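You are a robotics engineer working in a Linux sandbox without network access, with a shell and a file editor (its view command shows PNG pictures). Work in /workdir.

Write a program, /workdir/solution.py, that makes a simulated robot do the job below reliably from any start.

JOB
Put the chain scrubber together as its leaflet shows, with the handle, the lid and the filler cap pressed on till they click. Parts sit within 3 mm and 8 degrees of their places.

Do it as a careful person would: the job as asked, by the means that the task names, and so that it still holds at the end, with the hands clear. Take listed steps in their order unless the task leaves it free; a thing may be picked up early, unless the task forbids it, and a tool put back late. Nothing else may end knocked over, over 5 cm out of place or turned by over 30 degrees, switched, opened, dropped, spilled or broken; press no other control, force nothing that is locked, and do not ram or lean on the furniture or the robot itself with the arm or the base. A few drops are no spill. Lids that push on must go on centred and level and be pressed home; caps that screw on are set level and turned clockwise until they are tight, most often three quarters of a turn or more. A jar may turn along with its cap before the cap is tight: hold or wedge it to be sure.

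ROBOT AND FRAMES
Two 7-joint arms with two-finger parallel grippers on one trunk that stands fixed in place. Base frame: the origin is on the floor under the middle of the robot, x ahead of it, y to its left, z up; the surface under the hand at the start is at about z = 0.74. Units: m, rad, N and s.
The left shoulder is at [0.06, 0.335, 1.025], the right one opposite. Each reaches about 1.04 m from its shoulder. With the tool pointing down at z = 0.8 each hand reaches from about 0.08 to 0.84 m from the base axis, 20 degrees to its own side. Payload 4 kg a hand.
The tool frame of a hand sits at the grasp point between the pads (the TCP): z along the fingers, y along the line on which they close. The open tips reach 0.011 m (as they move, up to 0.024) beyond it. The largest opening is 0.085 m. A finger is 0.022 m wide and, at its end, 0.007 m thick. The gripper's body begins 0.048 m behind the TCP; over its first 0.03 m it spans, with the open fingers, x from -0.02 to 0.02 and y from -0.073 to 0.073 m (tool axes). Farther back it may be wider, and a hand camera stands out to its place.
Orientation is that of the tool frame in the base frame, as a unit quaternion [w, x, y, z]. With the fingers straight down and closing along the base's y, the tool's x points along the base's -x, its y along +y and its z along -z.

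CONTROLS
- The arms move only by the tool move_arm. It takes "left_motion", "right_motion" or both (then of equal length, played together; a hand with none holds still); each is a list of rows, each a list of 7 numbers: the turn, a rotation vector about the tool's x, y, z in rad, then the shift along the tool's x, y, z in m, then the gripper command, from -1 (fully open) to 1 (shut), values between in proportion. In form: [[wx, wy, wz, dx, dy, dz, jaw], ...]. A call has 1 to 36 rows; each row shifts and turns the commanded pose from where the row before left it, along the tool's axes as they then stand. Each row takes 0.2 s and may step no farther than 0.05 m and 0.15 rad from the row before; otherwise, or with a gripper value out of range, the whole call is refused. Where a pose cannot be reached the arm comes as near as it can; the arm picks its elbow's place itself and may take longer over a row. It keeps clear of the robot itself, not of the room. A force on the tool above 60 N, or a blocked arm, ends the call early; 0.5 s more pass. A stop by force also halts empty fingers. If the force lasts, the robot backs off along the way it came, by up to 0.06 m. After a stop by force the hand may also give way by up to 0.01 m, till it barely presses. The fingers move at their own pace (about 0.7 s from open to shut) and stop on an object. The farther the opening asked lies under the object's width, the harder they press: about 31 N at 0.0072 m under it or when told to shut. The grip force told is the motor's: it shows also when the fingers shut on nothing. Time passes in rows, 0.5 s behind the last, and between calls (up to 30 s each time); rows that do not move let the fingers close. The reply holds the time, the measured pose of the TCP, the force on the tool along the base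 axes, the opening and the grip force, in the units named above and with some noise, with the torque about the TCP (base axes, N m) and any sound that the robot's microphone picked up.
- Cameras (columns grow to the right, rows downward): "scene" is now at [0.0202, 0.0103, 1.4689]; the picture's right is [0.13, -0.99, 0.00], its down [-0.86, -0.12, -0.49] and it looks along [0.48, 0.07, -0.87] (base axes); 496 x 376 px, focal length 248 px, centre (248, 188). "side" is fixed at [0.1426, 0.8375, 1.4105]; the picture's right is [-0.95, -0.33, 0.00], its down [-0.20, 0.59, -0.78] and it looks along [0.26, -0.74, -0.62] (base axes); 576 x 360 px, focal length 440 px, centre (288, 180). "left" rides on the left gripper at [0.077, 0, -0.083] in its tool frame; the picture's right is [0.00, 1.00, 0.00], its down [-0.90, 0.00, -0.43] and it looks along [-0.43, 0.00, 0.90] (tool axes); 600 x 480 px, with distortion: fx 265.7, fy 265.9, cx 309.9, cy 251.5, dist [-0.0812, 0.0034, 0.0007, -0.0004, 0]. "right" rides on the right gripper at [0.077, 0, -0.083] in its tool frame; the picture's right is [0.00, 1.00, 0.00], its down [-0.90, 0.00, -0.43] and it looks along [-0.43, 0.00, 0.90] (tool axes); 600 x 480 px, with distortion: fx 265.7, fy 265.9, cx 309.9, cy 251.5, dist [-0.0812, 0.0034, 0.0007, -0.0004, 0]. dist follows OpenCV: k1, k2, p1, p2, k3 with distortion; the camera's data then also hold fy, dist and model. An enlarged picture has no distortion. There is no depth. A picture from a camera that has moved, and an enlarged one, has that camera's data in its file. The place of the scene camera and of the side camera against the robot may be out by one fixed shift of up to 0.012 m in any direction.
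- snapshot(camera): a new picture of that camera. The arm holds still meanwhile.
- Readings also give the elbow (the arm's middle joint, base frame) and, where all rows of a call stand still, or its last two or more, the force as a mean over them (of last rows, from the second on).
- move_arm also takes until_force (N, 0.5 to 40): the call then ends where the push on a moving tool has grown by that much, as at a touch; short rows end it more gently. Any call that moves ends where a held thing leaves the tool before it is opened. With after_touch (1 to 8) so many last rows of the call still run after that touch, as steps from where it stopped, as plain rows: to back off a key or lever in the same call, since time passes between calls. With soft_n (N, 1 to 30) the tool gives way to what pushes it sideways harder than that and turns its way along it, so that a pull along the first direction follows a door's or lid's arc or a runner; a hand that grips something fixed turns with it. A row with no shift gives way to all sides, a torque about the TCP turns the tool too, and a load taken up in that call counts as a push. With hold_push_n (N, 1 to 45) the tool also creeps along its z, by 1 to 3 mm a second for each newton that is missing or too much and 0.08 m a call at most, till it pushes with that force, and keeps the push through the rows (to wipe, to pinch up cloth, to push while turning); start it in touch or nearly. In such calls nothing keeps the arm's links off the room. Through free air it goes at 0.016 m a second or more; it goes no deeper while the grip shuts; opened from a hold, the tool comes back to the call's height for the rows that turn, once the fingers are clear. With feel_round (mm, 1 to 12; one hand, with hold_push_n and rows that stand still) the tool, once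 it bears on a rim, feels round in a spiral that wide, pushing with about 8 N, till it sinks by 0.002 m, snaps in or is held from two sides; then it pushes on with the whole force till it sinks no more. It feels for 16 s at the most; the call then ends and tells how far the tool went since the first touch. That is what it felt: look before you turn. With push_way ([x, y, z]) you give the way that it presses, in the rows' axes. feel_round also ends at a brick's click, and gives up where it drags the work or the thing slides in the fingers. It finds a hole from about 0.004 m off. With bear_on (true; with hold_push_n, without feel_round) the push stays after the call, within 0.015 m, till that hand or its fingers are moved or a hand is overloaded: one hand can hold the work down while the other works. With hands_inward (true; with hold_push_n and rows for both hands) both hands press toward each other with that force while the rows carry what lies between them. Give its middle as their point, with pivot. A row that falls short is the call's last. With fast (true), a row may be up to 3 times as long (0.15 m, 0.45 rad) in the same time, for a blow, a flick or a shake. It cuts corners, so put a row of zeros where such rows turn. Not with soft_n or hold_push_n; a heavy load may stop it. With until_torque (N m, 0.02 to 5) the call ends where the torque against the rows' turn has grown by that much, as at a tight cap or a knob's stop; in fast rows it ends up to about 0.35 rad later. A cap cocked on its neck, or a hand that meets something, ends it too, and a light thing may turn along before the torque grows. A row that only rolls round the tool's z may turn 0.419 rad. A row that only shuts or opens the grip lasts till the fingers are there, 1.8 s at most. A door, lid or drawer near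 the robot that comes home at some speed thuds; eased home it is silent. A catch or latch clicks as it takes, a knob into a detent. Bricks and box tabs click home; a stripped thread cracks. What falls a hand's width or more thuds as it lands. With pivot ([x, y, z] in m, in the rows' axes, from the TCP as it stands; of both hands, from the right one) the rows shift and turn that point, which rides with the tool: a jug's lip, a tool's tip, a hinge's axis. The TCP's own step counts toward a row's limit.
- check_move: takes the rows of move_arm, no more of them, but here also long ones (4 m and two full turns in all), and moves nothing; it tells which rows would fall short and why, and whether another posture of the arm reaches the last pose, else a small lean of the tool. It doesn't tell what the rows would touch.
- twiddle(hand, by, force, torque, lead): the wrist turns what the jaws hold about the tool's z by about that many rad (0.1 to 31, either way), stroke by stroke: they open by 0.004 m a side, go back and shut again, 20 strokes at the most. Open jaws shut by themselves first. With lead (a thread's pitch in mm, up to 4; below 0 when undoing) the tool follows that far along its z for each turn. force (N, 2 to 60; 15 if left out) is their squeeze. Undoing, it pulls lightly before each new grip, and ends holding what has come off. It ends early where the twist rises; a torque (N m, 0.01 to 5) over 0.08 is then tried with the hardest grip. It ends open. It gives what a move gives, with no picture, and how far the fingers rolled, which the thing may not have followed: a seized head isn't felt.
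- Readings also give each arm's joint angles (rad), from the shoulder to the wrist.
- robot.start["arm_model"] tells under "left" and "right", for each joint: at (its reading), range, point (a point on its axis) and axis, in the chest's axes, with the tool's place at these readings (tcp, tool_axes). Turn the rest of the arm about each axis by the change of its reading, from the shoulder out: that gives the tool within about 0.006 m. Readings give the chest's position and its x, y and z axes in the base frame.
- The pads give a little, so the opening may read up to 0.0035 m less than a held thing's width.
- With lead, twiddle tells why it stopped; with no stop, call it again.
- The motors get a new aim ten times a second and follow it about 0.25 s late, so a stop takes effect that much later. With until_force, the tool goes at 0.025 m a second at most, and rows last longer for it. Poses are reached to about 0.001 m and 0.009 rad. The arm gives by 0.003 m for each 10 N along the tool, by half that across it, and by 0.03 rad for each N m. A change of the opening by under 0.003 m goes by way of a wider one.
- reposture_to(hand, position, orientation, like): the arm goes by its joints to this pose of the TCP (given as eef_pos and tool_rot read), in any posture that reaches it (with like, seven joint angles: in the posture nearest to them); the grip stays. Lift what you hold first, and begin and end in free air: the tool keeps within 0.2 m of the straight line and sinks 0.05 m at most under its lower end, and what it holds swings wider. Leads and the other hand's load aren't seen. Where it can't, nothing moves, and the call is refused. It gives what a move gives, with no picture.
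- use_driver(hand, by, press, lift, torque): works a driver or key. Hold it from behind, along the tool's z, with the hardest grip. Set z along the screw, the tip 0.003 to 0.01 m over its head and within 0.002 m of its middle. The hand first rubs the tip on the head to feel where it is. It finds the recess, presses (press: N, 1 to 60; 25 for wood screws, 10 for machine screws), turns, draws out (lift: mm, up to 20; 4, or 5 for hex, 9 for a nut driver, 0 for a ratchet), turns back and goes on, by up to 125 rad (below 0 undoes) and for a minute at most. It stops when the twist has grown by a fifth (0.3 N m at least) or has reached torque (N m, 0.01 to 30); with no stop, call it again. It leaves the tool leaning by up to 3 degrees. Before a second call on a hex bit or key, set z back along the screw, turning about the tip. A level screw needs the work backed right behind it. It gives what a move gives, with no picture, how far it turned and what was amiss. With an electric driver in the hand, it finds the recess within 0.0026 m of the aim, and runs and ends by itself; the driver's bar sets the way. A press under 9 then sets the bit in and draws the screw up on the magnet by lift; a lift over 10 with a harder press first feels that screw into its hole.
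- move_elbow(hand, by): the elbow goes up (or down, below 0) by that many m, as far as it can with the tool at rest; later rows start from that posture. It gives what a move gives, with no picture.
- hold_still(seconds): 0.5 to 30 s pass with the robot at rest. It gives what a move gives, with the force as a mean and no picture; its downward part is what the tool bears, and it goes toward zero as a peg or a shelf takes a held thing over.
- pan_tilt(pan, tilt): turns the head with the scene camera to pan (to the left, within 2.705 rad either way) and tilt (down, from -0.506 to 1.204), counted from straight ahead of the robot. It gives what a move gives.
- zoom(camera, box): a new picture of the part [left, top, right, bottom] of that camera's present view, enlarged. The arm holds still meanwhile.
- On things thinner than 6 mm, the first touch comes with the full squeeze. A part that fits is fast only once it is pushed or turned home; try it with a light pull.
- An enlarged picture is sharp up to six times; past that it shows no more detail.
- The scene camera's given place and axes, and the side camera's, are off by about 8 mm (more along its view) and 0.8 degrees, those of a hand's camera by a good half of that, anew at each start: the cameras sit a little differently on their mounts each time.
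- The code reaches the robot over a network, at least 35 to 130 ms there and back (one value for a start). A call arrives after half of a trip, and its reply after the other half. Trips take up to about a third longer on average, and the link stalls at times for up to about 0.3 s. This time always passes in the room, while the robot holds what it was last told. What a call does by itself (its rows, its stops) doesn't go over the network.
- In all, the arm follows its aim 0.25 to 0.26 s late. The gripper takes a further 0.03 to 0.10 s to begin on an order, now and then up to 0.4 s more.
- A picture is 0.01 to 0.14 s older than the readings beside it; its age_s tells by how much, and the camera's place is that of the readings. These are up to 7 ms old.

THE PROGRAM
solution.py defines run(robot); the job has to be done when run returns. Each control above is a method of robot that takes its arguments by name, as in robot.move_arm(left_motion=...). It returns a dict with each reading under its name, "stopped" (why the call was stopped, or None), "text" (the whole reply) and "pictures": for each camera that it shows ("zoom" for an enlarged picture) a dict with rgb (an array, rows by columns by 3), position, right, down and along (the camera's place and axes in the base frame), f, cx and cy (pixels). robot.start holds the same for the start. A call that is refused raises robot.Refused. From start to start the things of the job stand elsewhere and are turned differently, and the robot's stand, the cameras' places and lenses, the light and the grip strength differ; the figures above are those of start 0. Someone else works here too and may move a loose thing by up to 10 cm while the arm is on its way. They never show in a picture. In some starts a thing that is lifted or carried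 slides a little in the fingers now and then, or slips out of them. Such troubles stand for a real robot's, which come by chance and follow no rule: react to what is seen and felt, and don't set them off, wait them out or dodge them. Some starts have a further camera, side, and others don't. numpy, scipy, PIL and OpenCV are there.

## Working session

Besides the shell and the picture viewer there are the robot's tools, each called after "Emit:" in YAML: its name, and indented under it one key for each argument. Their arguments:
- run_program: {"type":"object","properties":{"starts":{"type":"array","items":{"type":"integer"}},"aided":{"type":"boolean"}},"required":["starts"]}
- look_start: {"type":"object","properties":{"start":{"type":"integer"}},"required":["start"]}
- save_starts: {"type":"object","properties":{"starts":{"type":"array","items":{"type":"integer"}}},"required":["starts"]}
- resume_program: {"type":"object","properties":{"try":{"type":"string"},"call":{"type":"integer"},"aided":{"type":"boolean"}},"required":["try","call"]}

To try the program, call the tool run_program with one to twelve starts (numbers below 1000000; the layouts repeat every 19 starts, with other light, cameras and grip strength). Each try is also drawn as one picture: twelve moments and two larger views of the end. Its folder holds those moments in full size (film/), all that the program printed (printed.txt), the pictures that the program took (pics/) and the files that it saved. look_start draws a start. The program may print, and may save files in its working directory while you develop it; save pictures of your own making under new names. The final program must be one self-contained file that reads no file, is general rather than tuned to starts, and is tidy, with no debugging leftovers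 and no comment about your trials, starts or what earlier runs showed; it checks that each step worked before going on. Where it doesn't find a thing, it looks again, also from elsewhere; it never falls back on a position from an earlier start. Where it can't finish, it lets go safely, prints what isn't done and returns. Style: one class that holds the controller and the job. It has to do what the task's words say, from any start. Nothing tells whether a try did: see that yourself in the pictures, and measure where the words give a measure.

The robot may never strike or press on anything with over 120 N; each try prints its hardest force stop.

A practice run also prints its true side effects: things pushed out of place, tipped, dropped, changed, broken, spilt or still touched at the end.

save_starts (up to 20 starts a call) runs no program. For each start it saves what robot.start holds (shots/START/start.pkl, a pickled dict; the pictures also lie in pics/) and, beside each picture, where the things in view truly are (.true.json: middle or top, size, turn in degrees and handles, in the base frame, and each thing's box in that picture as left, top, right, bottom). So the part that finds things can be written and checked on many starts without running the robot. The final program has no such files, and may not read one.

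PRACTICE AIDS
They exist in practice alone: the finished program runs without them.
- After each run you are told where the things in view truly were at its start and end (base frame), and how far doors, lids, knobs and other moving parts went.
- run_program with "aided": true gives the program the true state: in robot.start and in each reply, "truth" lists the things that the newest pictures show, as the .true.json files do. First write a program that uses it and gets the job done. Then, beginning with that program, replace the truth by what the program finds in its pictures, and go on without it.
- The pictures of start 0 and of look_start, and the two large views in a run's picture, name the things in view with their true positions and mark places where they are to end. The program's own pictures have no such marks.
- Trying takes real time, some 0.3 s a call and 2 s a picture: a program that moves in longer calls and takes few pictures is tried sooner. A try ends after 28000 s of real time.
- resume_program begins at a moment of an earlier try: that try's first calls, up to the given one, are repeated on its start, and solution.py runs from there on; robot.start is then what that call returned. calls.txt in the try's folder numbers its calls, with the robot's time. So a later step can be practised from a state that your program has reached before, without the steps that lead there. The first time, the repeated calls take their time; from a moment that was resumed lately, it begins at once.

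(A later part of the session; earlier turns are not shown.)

Emit:
run_program:
  starts: [0,1,2,3,4,5,7,9,11,12,14,18]
  aided: true

```text
start 0: the program ran to its end; ended at 565 s after 336 calls; force stops 0; side effects: none; picture: runs/030_start0/film.png
truly, at the start (base frame, m): scrubber body middle [0.356, 0.031, 0.766], turned 180.0 degrees; brush wheel middle [0.436, 0.358, 0.765], turned -94.0 degrees; brush wheel middle [0.431, 0.29, 0.765], turned -94.0 degrees; guide roller middle [0.427, 0.232, 0.765], turned -94.0 degrees; side brush middle [0.402, 0.467, 0.75], turned 173.0 degrees; side brush middle [0.445, 0.107, 0.75], turned -120.0 degrees; wiper pad middle [0.397, 0.175, 0.754], turned 22.0 degrees; swarf magnet middle [0.321, 0.39, 0.751], turned -164.0 degrees; scrubber handle middle [0.321, -0.236, 0.76], turned -143.0 degrees; scrubber lid middle [0.383, -0.108, 0.751], turned 27.0 degrees; filler cap middle [0.447, 0.151, 0.748], turned 0.0 degrees; scrap tray middle [0.383, 0.565, 0.754], turned -90.0 degrees; new gear middle [0.433, 0.655, 0.746], turned -90.0 degrees; leaflet middle [0.593, 0.77, 0.873], turned -90.0 degrees; leaflet middle [0.597, 0.118, 0.873], turned -89.0 degrees; brush stand middle [0.432, 0.298, 0.754], turned -94.0 degrees
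truly, at the end (base frame, m): scrubber body middle [0.349, 0.034, 0.766], turned -180.0 degrees; brush wheel middle [0.314, 0.036, 0.771], turned -179.0 degrees; brush wheel middle [0.352, 0.037, 0.771], turned -180.0 degrees; guide roller middle [0.288, 0.036, 0.778], turned 180.0 degrees; side brush middle [0.384, 0.046, 0.776], turned 113.0 degrees; side brush middle [0.384, 0.027, 0.776], turned -129.0 degrees; wiper pad middle [0.409, 0.036, 0.776], turned -1.0 degrees; swarf magnet middle [0.349, 0.004, 0.755], turned 180.0 degrees; scrubber handle middle [0.349, 0.113, 0.773], turned 180.0 degrees; scrubber lid middle [0.349, 0.037, 0.798], turned 0.0 degrees; filler cap middle [0.349, 0.037, 0.812], turned -36.0 degrees; scrap tray middle [0.383, 0.565, 0.754], turned -90.0 degrees; new gear middle [0.433, 0.655, 0.746], turned -90.0 degrees; leaflet middle [0.593, 0.77, 0.873], turned -90.0 degrees; brush stand middle [0.426, 0.298, 0.754], turned -92.0 degrees
336 The chain scrubber is assembled.

start 1: the program ran to its end; ended at 551 s after 344 calls; force stops 0; side effects: none; picture: runs/030_start1/film.png
truly, at the start (base frame, m): scrubber body middle [0.402, -0.041, 0.766], turned 7.0 degrees; brush wheel middle [0.493, 0.279, 0.765], turned -89.0 degrees; brush wheel middle [0.495, 0.211, 0.765], turned -89.0 degrees; guide roller middle [0.496, 0.153, 0.765], turned -89.0 degrees; side brush middle [0.35, 0.298, 0.75], turned 120.0 degrees; side brush middle [0.369, 0.155, 0.75], turned -141.0 degrees; wiper pad middle [0.438, 0.404, 0.754], turned -147.0 degrees; swarf magnet middle [0.408, 0.132, 0.751], turned -92.0 degrees; scrubber handle middle [0.423, -0.224, 0.76], turned -108.0 degrees; scrubber lid middle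 [0.59, -0.211, 0.751], turned 160.0 degrees; filler cap middle [0.436, 0.255, 0.748], turned 99.0 degrees; brush stand middle [0.494, 0.219, 0.754], turned -89.0 degrees; scrap tray middle [0.433, 0.515, 0.754], turned -90.0 degrees; leaflet middle [0.642, 0.088, 0.873], turned -88.0 degrees; new gear middle [0.483, 0.605, 0.746], turned -90.0 degrees; leaflet middle [0.644, 0.72, 0.873], turned -90.0 degrees
truly, at the end (base frame, m): scrubber body middle [0.4, -0.041, 0.766], turned 6.0 degrees; brush wheel middle [0.397, -0.044, 0.771], turned -174.0 degrees; brush wheel middle [0.435, -0.04, 0.771], turned -174.0 degrees; guide roller middle [0.462, -0.036, 0.778], turned -174.0 degrees; side brush middle [0.365, -0.038, 0.776], turned 55.0 degrees; side brush middle [0.367, -0.057, 0.776], turned 177.0 degrees; wiper pad middle [0.341, -0.049, 0.776], turned -174.0 degrees; swarf magnet middle [0.397, -0.011, 0.755], turned -173.0 degrees; scrubber handle middle [0.409, -0.119, 0.773], turned 6.0 degrees; scrubber lid middle [0.401, -0.044, 0.798], turned -173.0 degrees; filler cap middle [0.401, -0.043, 0.813], turned 76.0 degrees; new gear middle [0.483, 0.605, 0.746], turned -90.0 degrees; scrap tray middle [0.433, 0.515, 0.754], turned -90.0 degrees; leaflet middle [0.644, 0.72, 0.873], turned -90.0 degrees
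344 The chain scrubber is assembled.

start 2: the program ran to its end; ended at 583 s after 353 calls; force stops 0; side effects: none; picture: runs/030_start2/film.png
truly, at the start (base frame, m): scrubber body middle [0.415, 0.078, 0.766], turned -70.0 degrees; brush wheel middle [0.456, 0.351, 0.765], turned -93.0 degrees; brush wheel middle [0.453, 0.283, 0.765], turned -93.0 degrees; guide roller middle [0.45, 0.225, 0.765], turned -93.0 degrees; side brush middle [0.341, 0.296, 0.75], turned -125.0 degrees; side brush middle [0.362, -0.061, 0.75], turned 166.0 degrees; wiper pad middle [0.369, 0.228, 0.754], turned -115.0 degrees; swarf magnet middle [0.53, 0.299, 0.751], turned 96.0 degrees; scrubber handle middle [0.531, -0.277, 0.76], turned -150.0 degrees; scrubber lid middle [0.43, -0.14, 0.751], turned -83.0 degrees; filler cap middle [0.32, -0.164, 0.748], turned -38.0 degrees; leaflet middle [0.596, 0.036, 0.873], turned -89.0 degrees; brush stand middle [0.453, 0.292, 0.754], turned -93.0 degrees; scrap tray middle [0.383, 0.515, 0.754], turned -90.0 degrees; new gear middle [0.433, 0.605, 0.746], turned -90.0 degrees; leaflet middle [0.593, 0.72, 0.873], turned -90.0 degrees
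truly, at the end (base frame, m): scrubber body middle [0.414, 0.08, 0.766], turned -70.0 degrees; brush wheel middle [0.424, 0.046, 0.771], turned -68.0 degrees; brush wheel middle [0.411, 0.082, 0.771], turned -70.0 degrees; guide roller middle [0.433, 0.021, 0.778], turned -69.0 degrees; side brush middle [0.409, 0.115, 0.776], turned -138.0 degrees; side brush middle [0.39, 0.109, 0.776], turned -171.0 degrees; wiper pad middle [0.39, 0.137, 0.776], turned -70.0 degrees; swarf magnet middle [0.442, 0.09, 0.755], turned 110.0 degrees; scrubber handle middle [0.34, 0.053, 0.773], turned -70.0 degrees; scrubber lid middle [0.412, 0.079, 0.798], turned -70.0 degrees; filler cap middle [0.412, 0.079, 0.812], turned -18.0 degrees; new gear middle [0.433, 0.605, 0.746], turned -90.0 degrees; scrap tray middle [0.383, 0.515, 0.754], turned -90.0 degrees; leaflet middle [0.593, 0.72, 0.873], turned -90.0 degrees
353 The chain scrubber is assembled.

start 3: the program ran to its end; ended at 850 s after 508 calls; force stops 0; side effects: none; picture: runs/030_start3/film.png
truly, at the start (base frame, m): scrubber body middle [0.285, -0.088, 0.766], turned -34.0 degrees; brush wheel middle [0.37, 0.205, 0.765], turned -80.0 degrees; brush wheel middle [0.382, 0.138, 0.765], turned -80.0 degrees; guide roller middle [0.392, 0.081, 0.765], turned -80.0 degrees; side brush middle [0.23, 0.103, 0.75], turned -7.0 degrees; side brush middle [0.406, -0.042, 0.75], turned 111.0 degrees; wiper pad middle [0.316, 0.029, 0.754], turned 70.0 degrees; swarf magnet middle [0.45, 0.274, 0.751], turned -54.0 degrees; scrubber handle middle [0.3, -0.387, 0.76], turned -137.0 degrees; scrubber lid middle [0.39, -0.284, 0.751], turned 93.0 degrees; filler cap middle [0.402, -0.096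, 0.748], turned 148.0 degrees; leaflet middle [0.542, -0.054, 0.873], turned -91.0 degrees; brush stand middle [0.38, 0.147, 0.754], turned -80.0 degrees; scrap tray middle [0.333, 0.415, 0.754], turned -90.0 degrees
truly, at the end (base frame, m): scrubber body middle [0.308, -0.038, 0.766], turned -31.0 degrees; brush wheel middle [0.337, -0.058, 0.771], turned -31.0 degrees; brush wheel middle [0.304, -0.038, 0.771], turned -31.0 degrees; guide roller middle [0.361, -0.071, 0.778], turned -31.0 degrees; side brush middle [0.272, -0.03, 0.776], turned 3.0 degrees; side brush middle [0.282, -0.013, 0.776], turned 102.0 degrees; wiper pad middle [0.256, -0.008, 0.776], turned -31.0 degrees; swarf magnet middle [0.323, -0.012, 0.755], turned -31.0 degrees; scrubber handle middle [0.268, -0.105, 0.773], turned -31.0 degrees; scrubber lid middle [0.307, -0.04, 0.797], turned 149.0 degrees; filler cap middle [0.402, -0.096, 0.748], turned 148.0 degrees; leaflet middle [0.543, 0.62, 0.873], turned -90.0 degrees; new gear middle [0.383, 0.505, 0.746], turned -90.0 degrees; scrap tray middle [0.333, 0.415, 0.754], turned -90.0 degrees
17 Trouble: the body was lost from sight.; 77 DROP pad; 369 Trouble: the cap could not be measured.; 402 Trouble: the cap on its head could not be measured.; 436 Trouble: the cap on its head could not be measured.; 470 Trouble: the cap on its head could not be measured.; 504 Trouble: the cap on its head could not be measured.; 508 Not done: cap.

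start 4: the program ran to its end; ended at 625 s after 383 calls; force stops 0; side effects: none; picture: runs/030_start4/film.png
truly, at the start (base frame, m): scrubber body middle [0.47, 0.11, 0.766], turned -94.0 degrees; brush wheel middle [0.446, 0.394, 0.765], turned -101.0 degrees; brush wheel middle [0.433, 0.327, 0.765], turned -101.0 degrees; guide roller middle [0.422, 0.27, 0.765], turned -101.0 degrees; side brush middle [0.389, 0.134, 0.75], turned 129.0 degrees; side brush middle [0.352, 0.462, 0.75], turned 82.0 degrees; wiper pad middle [0.348, 0.512, 0.754], turned -83.0 degrees; swarf magnet middle [0.333, 0.355, 0.751], turned 25.0 degrees; scrubber handle middle [0.399, -0.091, 0.76], turned -21.0 degrees; scrubber lid middle [0.478, -0.069, 0.751], turned -95.0 degrees; filler cap middle [0.385, 0.054, 0.748], turned -140.0 degrees; scrap tray middle [0.433, 0.565, 0.754], turned -90.0 degrees; new gear middle [0.483, 0.655, 0.746], turned -90.0 degrees; leaflet middle [0.644, 0.77, 0.873], turned -90.0 degrees; brush stand middle [0.435, 0.336, 0.754], turned -101.0 degrees; leaflet middle [0.639, 0.165, 0.873], turned -87.0 degrees
truly, at the end (base frame, m): scrubber body middle [0.469, 0.11, 0.766], turned -94.0 degrees; brush wheel middle [0.464, 0.075, 0.771], turned -94.0 degrees; brush wheel middle [0.466, 0.114, 0.771], turned -94.0 degrees; guide roller middle [0.462, 0.048, 0.778], turned -93.0 degrees; side brush middle [0.458, 0.146, 0.776], turned 127.0 degrees; side brush middle [0.478, 0.144, 0.776], turned 48.0 degrees; wiper pad middle [0.47, 0.172, 0.776], turned -94.0 degrees; swarf magnet middle [0.499, 0.108, 0.755], turned -94.0 degrees; scrubber handle middle [0.39, 0.115, 0.773], turned -94.0 degrees; scrubber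 lid middle [0.466, 0.11, 0.798], turned -94.0 degrees; filler cap middle [0.466, 0.11, 0.813], turned -144.0 degrees; scrap tray middle [0.433, 0.565, 0.754], turned -90.0 degrees; new gear middle [0.483, 0.655, 0.746], turned -90.0 degrees; leaflet middle [0.644, 0.77, 0.873], turned -90.0 degrees; brush stand middle [0.434, 0.335, 0.754], turned -101.0 degrees
61 DROP pad; 383 The chain scrubber is assembled.

start 5: the program ran to its end; ended at 537 s after 344 calls; force stops 0; side effects: none; picture: runs/030_start5/film.png
truly, at the start (base frame, m): scrubber body middle [0.463, -0.047, 0.766], turned 120.0 degrees; brush wheel middle [0.475, 0.257, 0.765], turned -93.0 degrees; brush wheel middle [0.472, 0.189, 0.765], turned -93.0 degrees; guide roller middle [0.469, 0.131, 0.765], turned -93.0 degrees; side brush middle [0.424, 0.072, 0.75], turned -158.0 degrees; side brush middle [0.469, -0.194, 0.75], turned 9.0 degrees; wiper pad middle [0.542, 0.288, 0.754], turned -115.0 degrees; swarf magnet middle [0.623, 0.209, 0.751], turned -99.0 degrees; scrubber handle middle [0.44, -0.333, 0.76], turned -32.0 degrees; scrubber lid middle [0.537, -0.264, 0.751], turned -90.0 degrees; filler cap middle [0.442, -0.246, 0.748], turned -67.0 degrees; brush stand middle [0.472, 0.197, 0.754], turned -93.0 degrees; leaflet middle [0.685, -0.09, 0.873], turned -88.0 degrees; scrap tray middle [0.483, 0.415, 0.754], turned -90.0 degrees; new gear middle [0.533, 0.505, 0.746], turned -90.0 degrees
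truly, at the end (base frame, m): scrubber body middle [0.462, -0.046, 0.766], turned 119.0 degrees; brush wheel middle [0.466, -0.047, 0.771], turned -62.0 degrees; brush wheel middle [0.448, -0.014, 0.771], turned -61.0 degrees; guide roller middle [0.435, 0.009, 0.778], turned -61.0 degrees; side brush middle [0.49, -0.071, 0.776], turned 164.0 degrees; side brush middle [0.473, -0.08, 0.776], turned 0.0 degrees; wiper pad middle [0.494, -0.098, 0.776], turned 118.0 degrees; swarf magnet middle [0.436, -0.06, 0.755], turned -60.0 degrees; scrubber handle middle [0.531, -0.008, 0.773], turned 118.0 degrees; scrubber lid middle [0.465, -0.044, 0.799], turned -61.0 degrees; filler cap middle [0.465, -0.045, 0.814], turned -37.0 degrees; new gear middle [0.533, 0.505, 0.746], turned -90.0 degrees; scrap tray middle [0.483, 0.415, 0.754], turned -90.0 degrees; leaflet middle [0.693, 0.62, 0.873], turned -90.0 degrees
344 The chain scrubber is assembled.

start 7: the program ran to its end; ended at 500 s after 332 calls; force stops 0; side effects: none; picture: runs/030_start7/film.png
truly, at the start (base frame, m): scrubber body middle [0.323, 0.015, 0.766], turned -160.0 degrees; brush wheel middle [0.315, 0.344, 0.765], turned -73.0 degrees; brush wheel middle [0.334, 0.279, 0.765], turned -73.0 degrees; guide roller middle [0.351, 0.223, 0.765], turned -73.0 degrees; side brush middle [0.286, 0.128, 0.75], turned 41.0 degrees; side brush middle [0.281, -0.133, 0.75], turned -154.0 degrees; wiper pad middle [0.411, 0.478, 0.754], turned 36.0 degrees; swarf magnet middle [0.449, 0.348, 0.751], turned 114.0 degrees; scrubber handle middle [0.419, -0.311, 0.76], turned -123.0 degrees; scrubber lid middle [0.311, -0.213, 0.751], turned -165.0 degrees; filler cap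 middle [0.351, -0.106, 0.748], turned 103.0 degrees; leaflet middle [0.538, 0.008, 0.873], turned -88.0 degrees; brush stand middle [0.332, 0.287, 0.754], turned -73.0 degrees; scrap tray middle [0.333, 0.515, 0.754], turned -90.0 degrees; new gear middle [0.383, 0.605, 0.746], turned -90.0 degrees; leaflet middle [0.544, 0.72, 0.873], turned -90.0 degrees
truly, at the end (base frame, m): scrubber body middle [0.321, 0.017, 0.766], turned -160.0 degrees; brush wheel middle [0.323, 0.02, 0.771], turned -160.0 degrees; brush wheel middle [0.287, 0.007, 0.771], turned -159.0 degrees; guide roller middle [0.262, -0.003, 0.778], turned -160.0 degrees; side brush middle [0.357, 0.022, 0.776], turned 30.0 degrees; side brush middle [0.35, 0.04, 0.776], turned -133.0 degrees; wiper pad middle [0.378, 0.041, 0.776], turned 20.0 degrees; swarf magnet middle [0.332, -0.012, 0.755], turned 19.0 degrees; scrubber handle middle [0.294, 0.091, 0.773], turned -160.0 degrees; scrubber lid middle [0.32, 0.019, 0.798], turned -160.0 degrees; filler cap middle [0.32, 0.019, 0.812], turned 124.0 degrees; new gear middle [0.383, 0.605, 0.746], turned -90.0 degrees; leaflet middle [0.544, 0.72, 0.873], turned -90.0 degrees; scrap tray middle [0.333, 0.515, 0.754], turned -90.0 degrees; brush stand middle [0.332, 0.287, 0.754], turned -73.0 degrees
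332 The chain scrubber is assembled.

start 9: the program ran to its end; ended at 653 s after 386 calls; force stops 0; side effects: none; picture: runs/030_start9/film.png
truly, at the start (base frame, m): scrubber body middle [0.362, 0.066, 0.766], turned 66.0 degrees; brush wheel middle [0.395, 0.372, 0.765], turned -97.0 degrees; brush wheel middle [0.387, 0.304, 0.765], turned -97.0 degrees; guide roller middle [0.38, 0.247, 0.765], turned -97.0 degrees; side brush middle [0.455, 0.088, 0.75], turned 149.0 degrees; side brush middle [0.523, 0.426, 0.75], turned 102.0 degrees; wiper pad middle [0.473, 0.372, 0.754], turned 83.0 degrees; swarf magnet middle [0.617, 0.376, 0.751], turned -97.0 degrees; scrubber handle middle [0.405, -0.131, 0.76], turned -62.0 degrees; scrubber lid middle [0.37, -0.217, 0.751], turned -10.0 degrees; filler cap middle [0.527, -0.173, 0.748], turned 137.0 degrees; leaflet middle [0.588, 0.1, 0.873], turned -92.0 degrees; brush stand middle [0.388, 0.313, 0.754], turned -97.0 degrees; scrap tray middle [0.383, 0.565, 0.754], turned -90.0 degrees; new gear middle [0.433, 0.655, 0.746], turned -90.0 degrees
truly, at the end (base frame, m): scrubber body middle [0.365, 0.068, 0.766], turned 66.0 degrees; brush wheel middle [0.381, 0.099, 0.771], turned -114.0 degrees; brush wheel middle [0.366, 0.064, 0.771], turned -114.0 degrees; guide roller middle [0.392, 0.124, 0.778], turned -113.0 degrees; side brush middle [0.344, 0.039, 0.776], turned 159.0 degrees; side brush middle [0.362, 0.031, 0.776], turned 48.0 degrees; wiper pad middle [0.343, 0.012, 0.776], turned 66.0 degrees; swarf magnet middle [0.338, 0.079, 0.755], turned -114.0 degrees; scrubber handle middle [0.437, 0.035, 0.773], turned 65.0 degrees; scrubber lid middle [0.367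, 0.066, 0.799], turned 66.0 degrees; filler cap middle [0.367, 0.066, 0.813], turned 174.0 degrees; scrap tray middle [0.383, 0.565, 0.754], turned -90.0 degrees; new gear middle [0.433, 0.655, 0.746], turned -90.0 degrees; leaflet middle [0.594, 0.77, 0.873], turned -90.0 degrees; brush stand middle [0.388, 0.312, 0.754], turned -97.0 degrees
62 DROP pad; 386 The chain scrubber is assembled.

start 11: the program ran to its end; ended at 591 s after 355 calls; force stops 0; side effects: none; picture: runs/030_start11/film.png
truly, at the start (base frame, m): scrubber body middle [0.425, 0.096, 0.766], turned -164.0 degrees; brush wheel middle [0.449, 0.338, 0.765], turned -114.0 degrees; brush wheel middle [0.422, 0.276, 0.765], turned -114.0 degrees; guide roller middle [0.398, 0.223, 0.765], turned -114.0 degrees; side brush middle [0.366, -0.024, 0.75], turned -78.0 degrees; side brush middle [0.503, 0.01, 0.75], turned 160.0 degrees; wiper pad middle [0.323, 0.252, 0.754], turned 111.0 degrees; swarf magnet middle [0.547, 0.349, 0.751], turned 104.0 degrees; scrubber handle middle [0.354, -0.125, 0.76], turned -161.0 degrees; scrubber lid middle [0.462, -0.137, 0.751], turned -64.0 degrees; filler cap middle [0.522, -0.266, 0.748], turned -141.0 degrees; brush stand middle [0.425, 0.283, 0.754], turned -114.0 degrees; leaflet middle [0.643, 0.099, 0.873], turned -93.0 degrees; scrap tray middle [0.433, 0.565, 0.754], turned -90.0 degrees
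truly, at the end (base frame, m): scrubber body middle [0.403, 0.06, 0.766], turned -142.0 degrees; brush wheel middle [0.375, 0.041, 0.771], turned -142.0 degrees; brush wheel middle [0.405, 0.064, 0.771], turned -142.0 degrees; guide roller middle [0.353, 0.024, 0.778], turned -142.0 degrees; side brush middle [0.423, 0.091, 0.776], turned -49.0 degrees; side brush middle [0.436, 0.076, 0.776], turned -166.0 degrees; wiper pad middle [0.45, 0.099, 0.776], turned 39.0 degrees; swarf magnet middle [0.422, 0.037, 0.755], turned -141.0 degrees; scrubber handle middle [0.354, 0.122, 0.773], turned -141.0 degrees; scrubber lid middle [0.402, 0.062, 0.798], turned 39.0 degrees; filler cap middle [0.402, 0.062, 0.812], turned -102.0 degrees; scrap tray middle [0.433, 0.565, 0.754], turned -90.0 degrees; new gear middle [0.483, 0.655, 0.746], turned -90.0 degrees; leaflet middle [0.644, 0.77, 0.873], turned -90.0 degrees
355 The chain scrubber is assembled.

start 12: the program ran to its end; ended at 624 s after 384 calls; force stops 0; side effects: none; picture: runs/030_start12/film.png
truly, at the start (base frame, m): scrubber body middle [0.371, 0.023, 0.766], turned -174.0 degrees; brush wheel middle [0.373, 0.245, 0.765], turned -61.0 degrees; brush wheel middle [0.406, 0.186, 0.765], turned -61.0 degrees; guide roller middle [0.434, 0.135, 0.765], turned -61.0 degrees; side brush middle [0.39, 0.337, 0.75], turned -112.0 degrees; side brush middle [0.296, 0.404, 0.75], turned 91.0 degrees; wiper pad middle [0.563, 0.307, 0.754], turned -7.0 degrees; swarf magnet middle [0.312, 0.139, 0.751], turned 97.0 degrees; scrubber handle middle [0.348, -0.194, 0.76], turned 57.0 degrees; scrubber lid middle [0.366, -0.088, 0.751], turned 179.0 degrees; filler cap middle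 [0.273, -0.176, 0.748], turned 38.0 degrees; leaflet middle [0.596, 0.061, 0.873], turned -90.0 degrees; scrap tray middle [0.383, 0.565, 0.754], turned -90.0 degrees; brush stand middle [0.402, 0.193, 0.754], turned -61.0 degrees; new gear middle [0.433, 0.655, 0.746], turned -90.0 degrees; leaflet middle [0.594, 0.77, 0.873], turned -90.0 degrees
truly, at the end (base frame, m): scrubber body middle [0.376, 0.024, 0.766], turned -174.0 degrees; brush wheel middle [0.378, 0.027, 0.771], turned 6.0 degrees; brush wheel middle [0.341, 0.023, 0.771], turned 6.0 degrees; guide roller middle [0.314, 0.021, 0.778], turned -175.0 degrees; side brush middle [0.409, 0.04, 0.776], turned -165.0 degrees; side brush middle [0.411, 0.02, 0.776], turned 48.0 degrees; wiper pad middle [0.435, 0.033, 0.776], turned 6.0 degrees; swarf magnet middle [0.379, -0.005, 0.755], turned 7.0 degrees; scrubber handle middle [0.368, 0.103, 0.773], turned -174.0 degrees; scrubber lid middle [0.375, 0.027, 0.798], turned -174.0 degrees; filler cap middle [0.375, 0.027, 0.812], turned 42.0 degrees; scrap tray middle [0.383, 0.565, 0.754], turned -90.0 degrees; new gear middle [0.433, 0.655, 0.746], turned -90.0 degrees; leaflet middle [0.594, 0.77, 0.873], turned -90.0 degrees
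61 DROP pad; 384 The chain scrubber is assembled.

start 14: the program ran to its end; ended at 589 s after 345 calls; force stops 0; side effects: none; picture: runs/030_start14/film.png
truly, at the start (base frame, m): scrubber body middle [0.395, 0.005, 0.766], turned -18.0 degrees; brush wheel middle [0.413, 0.274, 0.765], turned -113.0 degrees; brush wheel middle [0.386, 0.212, 0.765], turned -113.0 degrees; guide roller middle [0.363, 0.158, 0.765], turned -113.0 degrees; side brush middle [0.383, -0.121, 0.75], turned -72.0 degrees; side brush middle [0.544, 0.326, 0.75], turned 160.0 degrees; wiper pad middle [0.43, 0.371, 0.754], turned -176.0 degrees; swarf magnet middle [0.498, 0.354, 0.751], turned -101.0 degrees; scrubber handle middle [0.366, -0.297, 0.76], turned 113.0 degrees; scrubber lid middle [0.388, -0.197, 0.751], turned 162.0 degrees; filler cap middle [0.359, 0.09, 0.748], turned 93.0 degrees; brush stand middle [0.389, 0.219, 0.754], turned -113.0 degrees; leaflet middle [0.594, 0.05, 0.873], turned -90.0 degrees; scrap tray middle [0.383, 0.515, 0.754], turned -90.0 degrees; new gear middle [0.433, 0.605, 0.746], turned -90.0 degrees
truly, at the end (base frame, m): scrubber body middle [0.386, 0.006, 0.766], turned -18.0 degrees; brush wheel middle [0.419, -0.006, 0.771], turned 162.0 degrees; brush wheel middle [0.383, 0.005, 0.771], turned 163.0 degrees; guide roller middle [0.444, -0.015, 0.778], turned 162.0 degrees; side brush middle [0.356, 0.024, 0.776], turned -66.0 degrees; side brush middle [0.349, 0.005, 0.776], turned 99.0 degrees; wiper pad middle [0.329, 0.024, 0.776], turned 162.0 degrees; swarf magnet middle [0.396, 0.034, 0.755], turned 162.0 degrees; scrubber handle middle [0.363, -0.069, 0.773], turned -17.0 degrees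; scrubber lid middle [0.386, 0.004, 0.799], turned 162.0 degrees; filler cap middle [0.386, 0.004, 0.813], turned 67.0 degrees; new gear middle [0.433, 0.605, 0.746], turned -90.0 degrees; scrap tray middle [0.383, 0.515, 0.754], turned -90.0 degrees; leaflet middle [0.593, 0.72, 0.873], turned -90.0 degrees
345 The chain scrubber is assembled.

start 18: the program ran to its end; ended at 524 s after 342 calls; force stops 0; side effects: none; picture: runs/030_start18/film.png
truly, at the start (base frame, m): scrubber body middle [0.353, -0.179, 0.766], turned 104.0 degrees; brush wheel middle [0.346, 0.208, 0.765], turned -80.0 degrees; brush wheel middle [0.358, 0.141, 0.765], turned -80.0 degrees; guide roller middle [0.368, 0.084, 0.765], turned -80.0 degrees; side brush middle [0.42, 0.354, 0.75], turned -12.0 degrees; side brush middle [0.239, -0.036, 0.75], turned -110.0 degrees; wiper pad middle [0.299, -0.044, 0.754], turned -117.0 degrees; swarf magnet middle [0.282, 0.057, 0.751], turned -165.0 degrees; scrubber handle middle [0.303, -0.379, 0.76], turned -177.0 degrees; scrubber lid middle [0.452, -0.366, 0.751], turned -48.0 degrees; filler cap middle [0.252, -0.241, 0.748], turned 19.0 degrees; leaflet middle [0.537, -0.007, 0.873], turned -89.0 degrees; brush stand middle [0.356, 0.149, 0.754], turned -80.0 degrees
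truly, at the end (base frame, m): scrubber body middle [0.312, -0.141, 0.766], turned 128.0 degrees; brush wheel middle [0.316, -0.142, 0.771], turned -54.0 degrees; brush wheel middle [0.292, -0.111, 0.771], turned -52.0 degrees; guide roller middle [0.276, -0.09, 0.778], turned -52.0 degrees; side brush middle [0.343, -0.161, 0.776], turned -58.0 degrees; side brush middle [0.327, -0.173, 0.776], turned -120.0 degrees; wiper pad middle [0.351, -0.187, 0.776], turned -53.0 degrees; swarf magnet middle [0.288, -0.159, 0.755], turned 128.0 degrees; scrubber handle middle [0.374, -0.092, 0.773], turned 128.0 degrees; scrubber lid middle [0.314, -0.139, 0.798], turned -52.0 degrees; filler cap middle [0.314, -0.139, 0.812], turned 25.0 degrees; leaflet middle [0.544, 0.62, 0.873], turned -90.0 degrees; new gear middle [0.383, 0.505, 0.746], turned -90.0 degrees; scrap tray middle [0.333, 0.415, 0.754], turned -90.0 degrees
342 The chain scrubber is assembled.
```

```bash
cd /workdir && ls && wc -l src/* && cat mk.sh mkfinal.sh tr.sh && cat x8.py
```

```text
ba.py
boards.pkl
brief.sh
cal11.pkl
cal11r.pkl
dev.py
ed.py
exlib.py
mk.sh
mkfinal.sh
mont.py
pics
rect.py
runs
shots
show.sh
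solution.py
src
src_021
src_025
src_029
start0
sv.py
t1.py
t10.py
t11.py
t12.py
t13.py
t14.py
t15.py
t16.py
t17.py
t2.py
t3.py
t4.py
t5.py
t6.py
t7.py
t8.py
t9.py
tr.sh
v
x1.py
x2.py
x3.py
x4.py
x5.py
x6.py
x7.py
x8.py
  401 src/a_geom.py
  172 src/b_vision.py
  167 src/c_detect.py
  689 src/d_job.py
   93 src/z_dev.py
 1522 total
cd /workdir; cat src/[a-d]*.py src/z_dev.py $1 > solution.py && python3 -c "import solution"
cd /workdir; cat src/[a-d]*.py | grep -v '^ *self\.\(note\|noted\|trace\)(' > solution.py && python3 -c "import solution" && awk 'length>120{print FILENAME": "FNR" long"}' solution.py; wc -l solution.py
awk -v a=$2 -v b=$3 '$1>=a && $1<=b' runs/$1/trace.txt | grep -v "REPOST\|FEEL\|next\|bears again" | sed 's/q3,6,7.*//; s/; the commanded.*//; s/  */ /g' | cut -c1-150


class Drop(Dev):
    rng = np.random.default_rng(); due = None; seen = set()
    P = np.array([1, .6, .6, .6, .6, 1, 1, 1, 2, 1]); WHICH = set(rng.choice(10, 3, replace=False, p=P / P.sum()).tolist())
    def follow(self, hand, poses, **o):
        k = sum(t.seat is not None for t in self.things)
        if self.held and k in self.WHICH and k not in self.seen: self.seen.add(k); self.due = int(self.rng.integers(3, 18))
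        if not self.held or o: self.due = None
        if self.due is None: return super().follow(hand, poses, **o)
        if self.due >= len(poses): self.due -= len(poses); return super().follow(hand, poses, **o)
        n, self.due = self.due, None; part = (poses + [poses[-1]] * 3)[:n + 2]; rows = []
        for i, (a, b) in enumerate(zip([self.aim[hand], *part], part)):
            s = inv(a) @ b; rows.append([*turn_of(s).tolist(), *s[:3, 3].tolist(), 1 - 2 * (self.opening[hand] + 0.011 * (i >= n - 1)) / FULL_GAP])
        self.call('move_arm', **{hand + '_motion': rows}); self.call('hold_still', seconds=0.6); self.aim[hand] = part[-1]; super().follow(hand, [part[-1]])
        name = part_of(self.held.name); tr = self.call('snapshot', camera='scene')['truth']
        print('DROP', name, (self.tool(hand)[:3, 3]).round(2)); return 'dropped'
def run(robot):
    watchdog(2700); d = Drop(robot)
    try: d.run()
    except Exception: builtins.print(traceback.format_exc()[-900:])
    pickle.dump(d.log, open('log.pkl', 'wb'))
    builtins.print('; '.join([l[:60].split(' [')[0] for l in LINES if any(w in l for w in ('Trouble', 'Giving', 'ot done', 'DROP', 'assembled')) and 'dropped' not in l][:14]))
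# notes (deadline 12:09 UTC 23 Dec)
Leaflet order: 1 body; 2 wiper pad (yellow, end compartment); 3 two side brushes on pins; 4 two brush wheels (slots); 5 guide roller (end slot);
6 magnet into side pocket; 7 handle into opposite socket (click); 8 lid (click; hole near the middle); 9 filler cap into lid hole (click)
mont.py out ncols scale files... makes a montage. shots/0..18 = saved starts with truth.
```

```bash
cd /workdir && sh tr.sh 030_start3 355 420
```

```text
355 measure cap q0.97 d[1.5 0.3 0. ] | [-0.3 0.1 0.5] 0.0 tilt 0
357 measure cap q0.44 d[ 0.1 -0.2 0. ] | [-0.2 -0.1 0.5] 0.0 tilt 0
357 plan cap 3.0 right 0.00 [ 0.402 -0.096] -> cap
359 measure cap q0.97 d[-0.1 0.2 0. ] | [-0.4 0.3 0.5] 0.0 tilt 0
361 measure cap q0.44 d[ 0.1 -0.2 0. ] | [-0.3 0.1 0.5] 0.0 tilt 0
361 plan cap 3.1 right 0.00 [ 0.402 -0.096] -> cap
363 measure cap q0.97 d[-0.1 -0.2 0. ] | [-0.5 0.1 0.5] 0.0 tilt 0
365 measure cap q0.47 d[ 0.4 -0. 0. ] | [-0.2 0.1 0.5] 0.0 tilt 0
365 plan cap 3.1 right 0.00 [ 0.401 -0.096] -> cap
367 measure cap q0.97 d[ 0.4 -0.1 0. ] | [-0.2 0. 0.5] 0.0 tilt 0
369 measure cap q0.45 d[-0.2 0.2 0. ] | [-0.4 0.2 0.5] 0.0 tilt 0
369 Trouble: the cap could not be measured.
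380 stock closed body 0.94 | [-0.4 0.5 0. ] -0.2 tilt 0; stand 0.74 ; tray 0.73 | [1.7 0.8 0. ] -0.3 tilt 0;
386 inspect cap on its head q0.76 d[-1.6 1.4 4.8] | [-0.3 0.3 5.3] 0.0 tilt 0
386 rearrange cap on its head
386 plan cap on its head 54.1 right 0.00 [ 0.402 -0.096] -> cap on its head
388 measure cap on its head q0.98 d[ 0.1 -0.2 0. ] | [-0.2 0.1 5.3] 0.0 tilt 0
390 measure cap on its head q0.45 d[ 0.5 -0.3 0. ] | [ 0.3 -0.3 5.3] 0.0 tilt 0
390 plan cap on its head 54.0 right 0.00 [ 0.402 -0.096] -> cap on its head
392 measure cap on its head q0.98 d[ 0. -0. 0.] | [-0.2 0. 5.3] 0.0 tilt 0
394 measure cap on its head q0.46 d[ 0.4 -0.1 0. ] | [ 0.2 -0.1 5.3] 0.0 tilt 0
394 plan cap on its head 53.9 right 0.00 [ 0.402 -0.096] -> cap on its head
396 measure cap on its head q0.98 d[0. 0.1 0. ] | [-0.2 0.1 5.3] 0.0 tilt 0
398 measure cap on its head q0.47 d[ 0.3 -0.2 0. ] | [ 0.1 -0.1 5.3] 0.0 tilt 0
398 plan cap on its head 54.0 right 0.00 [ 0.402 -0.096] -> cap on its head
400 measure cap on its head q0.98 d[ 0. -0.1 0. ] | [-0.1 -0. 5.3] 0.0 tilt 0
402 measure cap on its head q0.46 d[0.3 0.1 0. ] | [0.2 0.1 5.3] 0.0 tilt 0
402 Trouble: the cap on its head could not be measured.
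414 stock closed body 0.94 | [-0.4 0.5 0. ] -0.2 tilt 0; stand 0.74 ; tray 0.73 | [1.7 0.8 0. ] -0.3 tilt 0;
420 inspect cap on its head q0.74 d[-1.7 1.4 4.4] | [-0.4 0.2 4.9] 0.0 tilt 0
420 rearrange cap on its head
420 plan cap on its head 54.1 right 0.00 [ 0.402 -0.096] -> cap on its head
```

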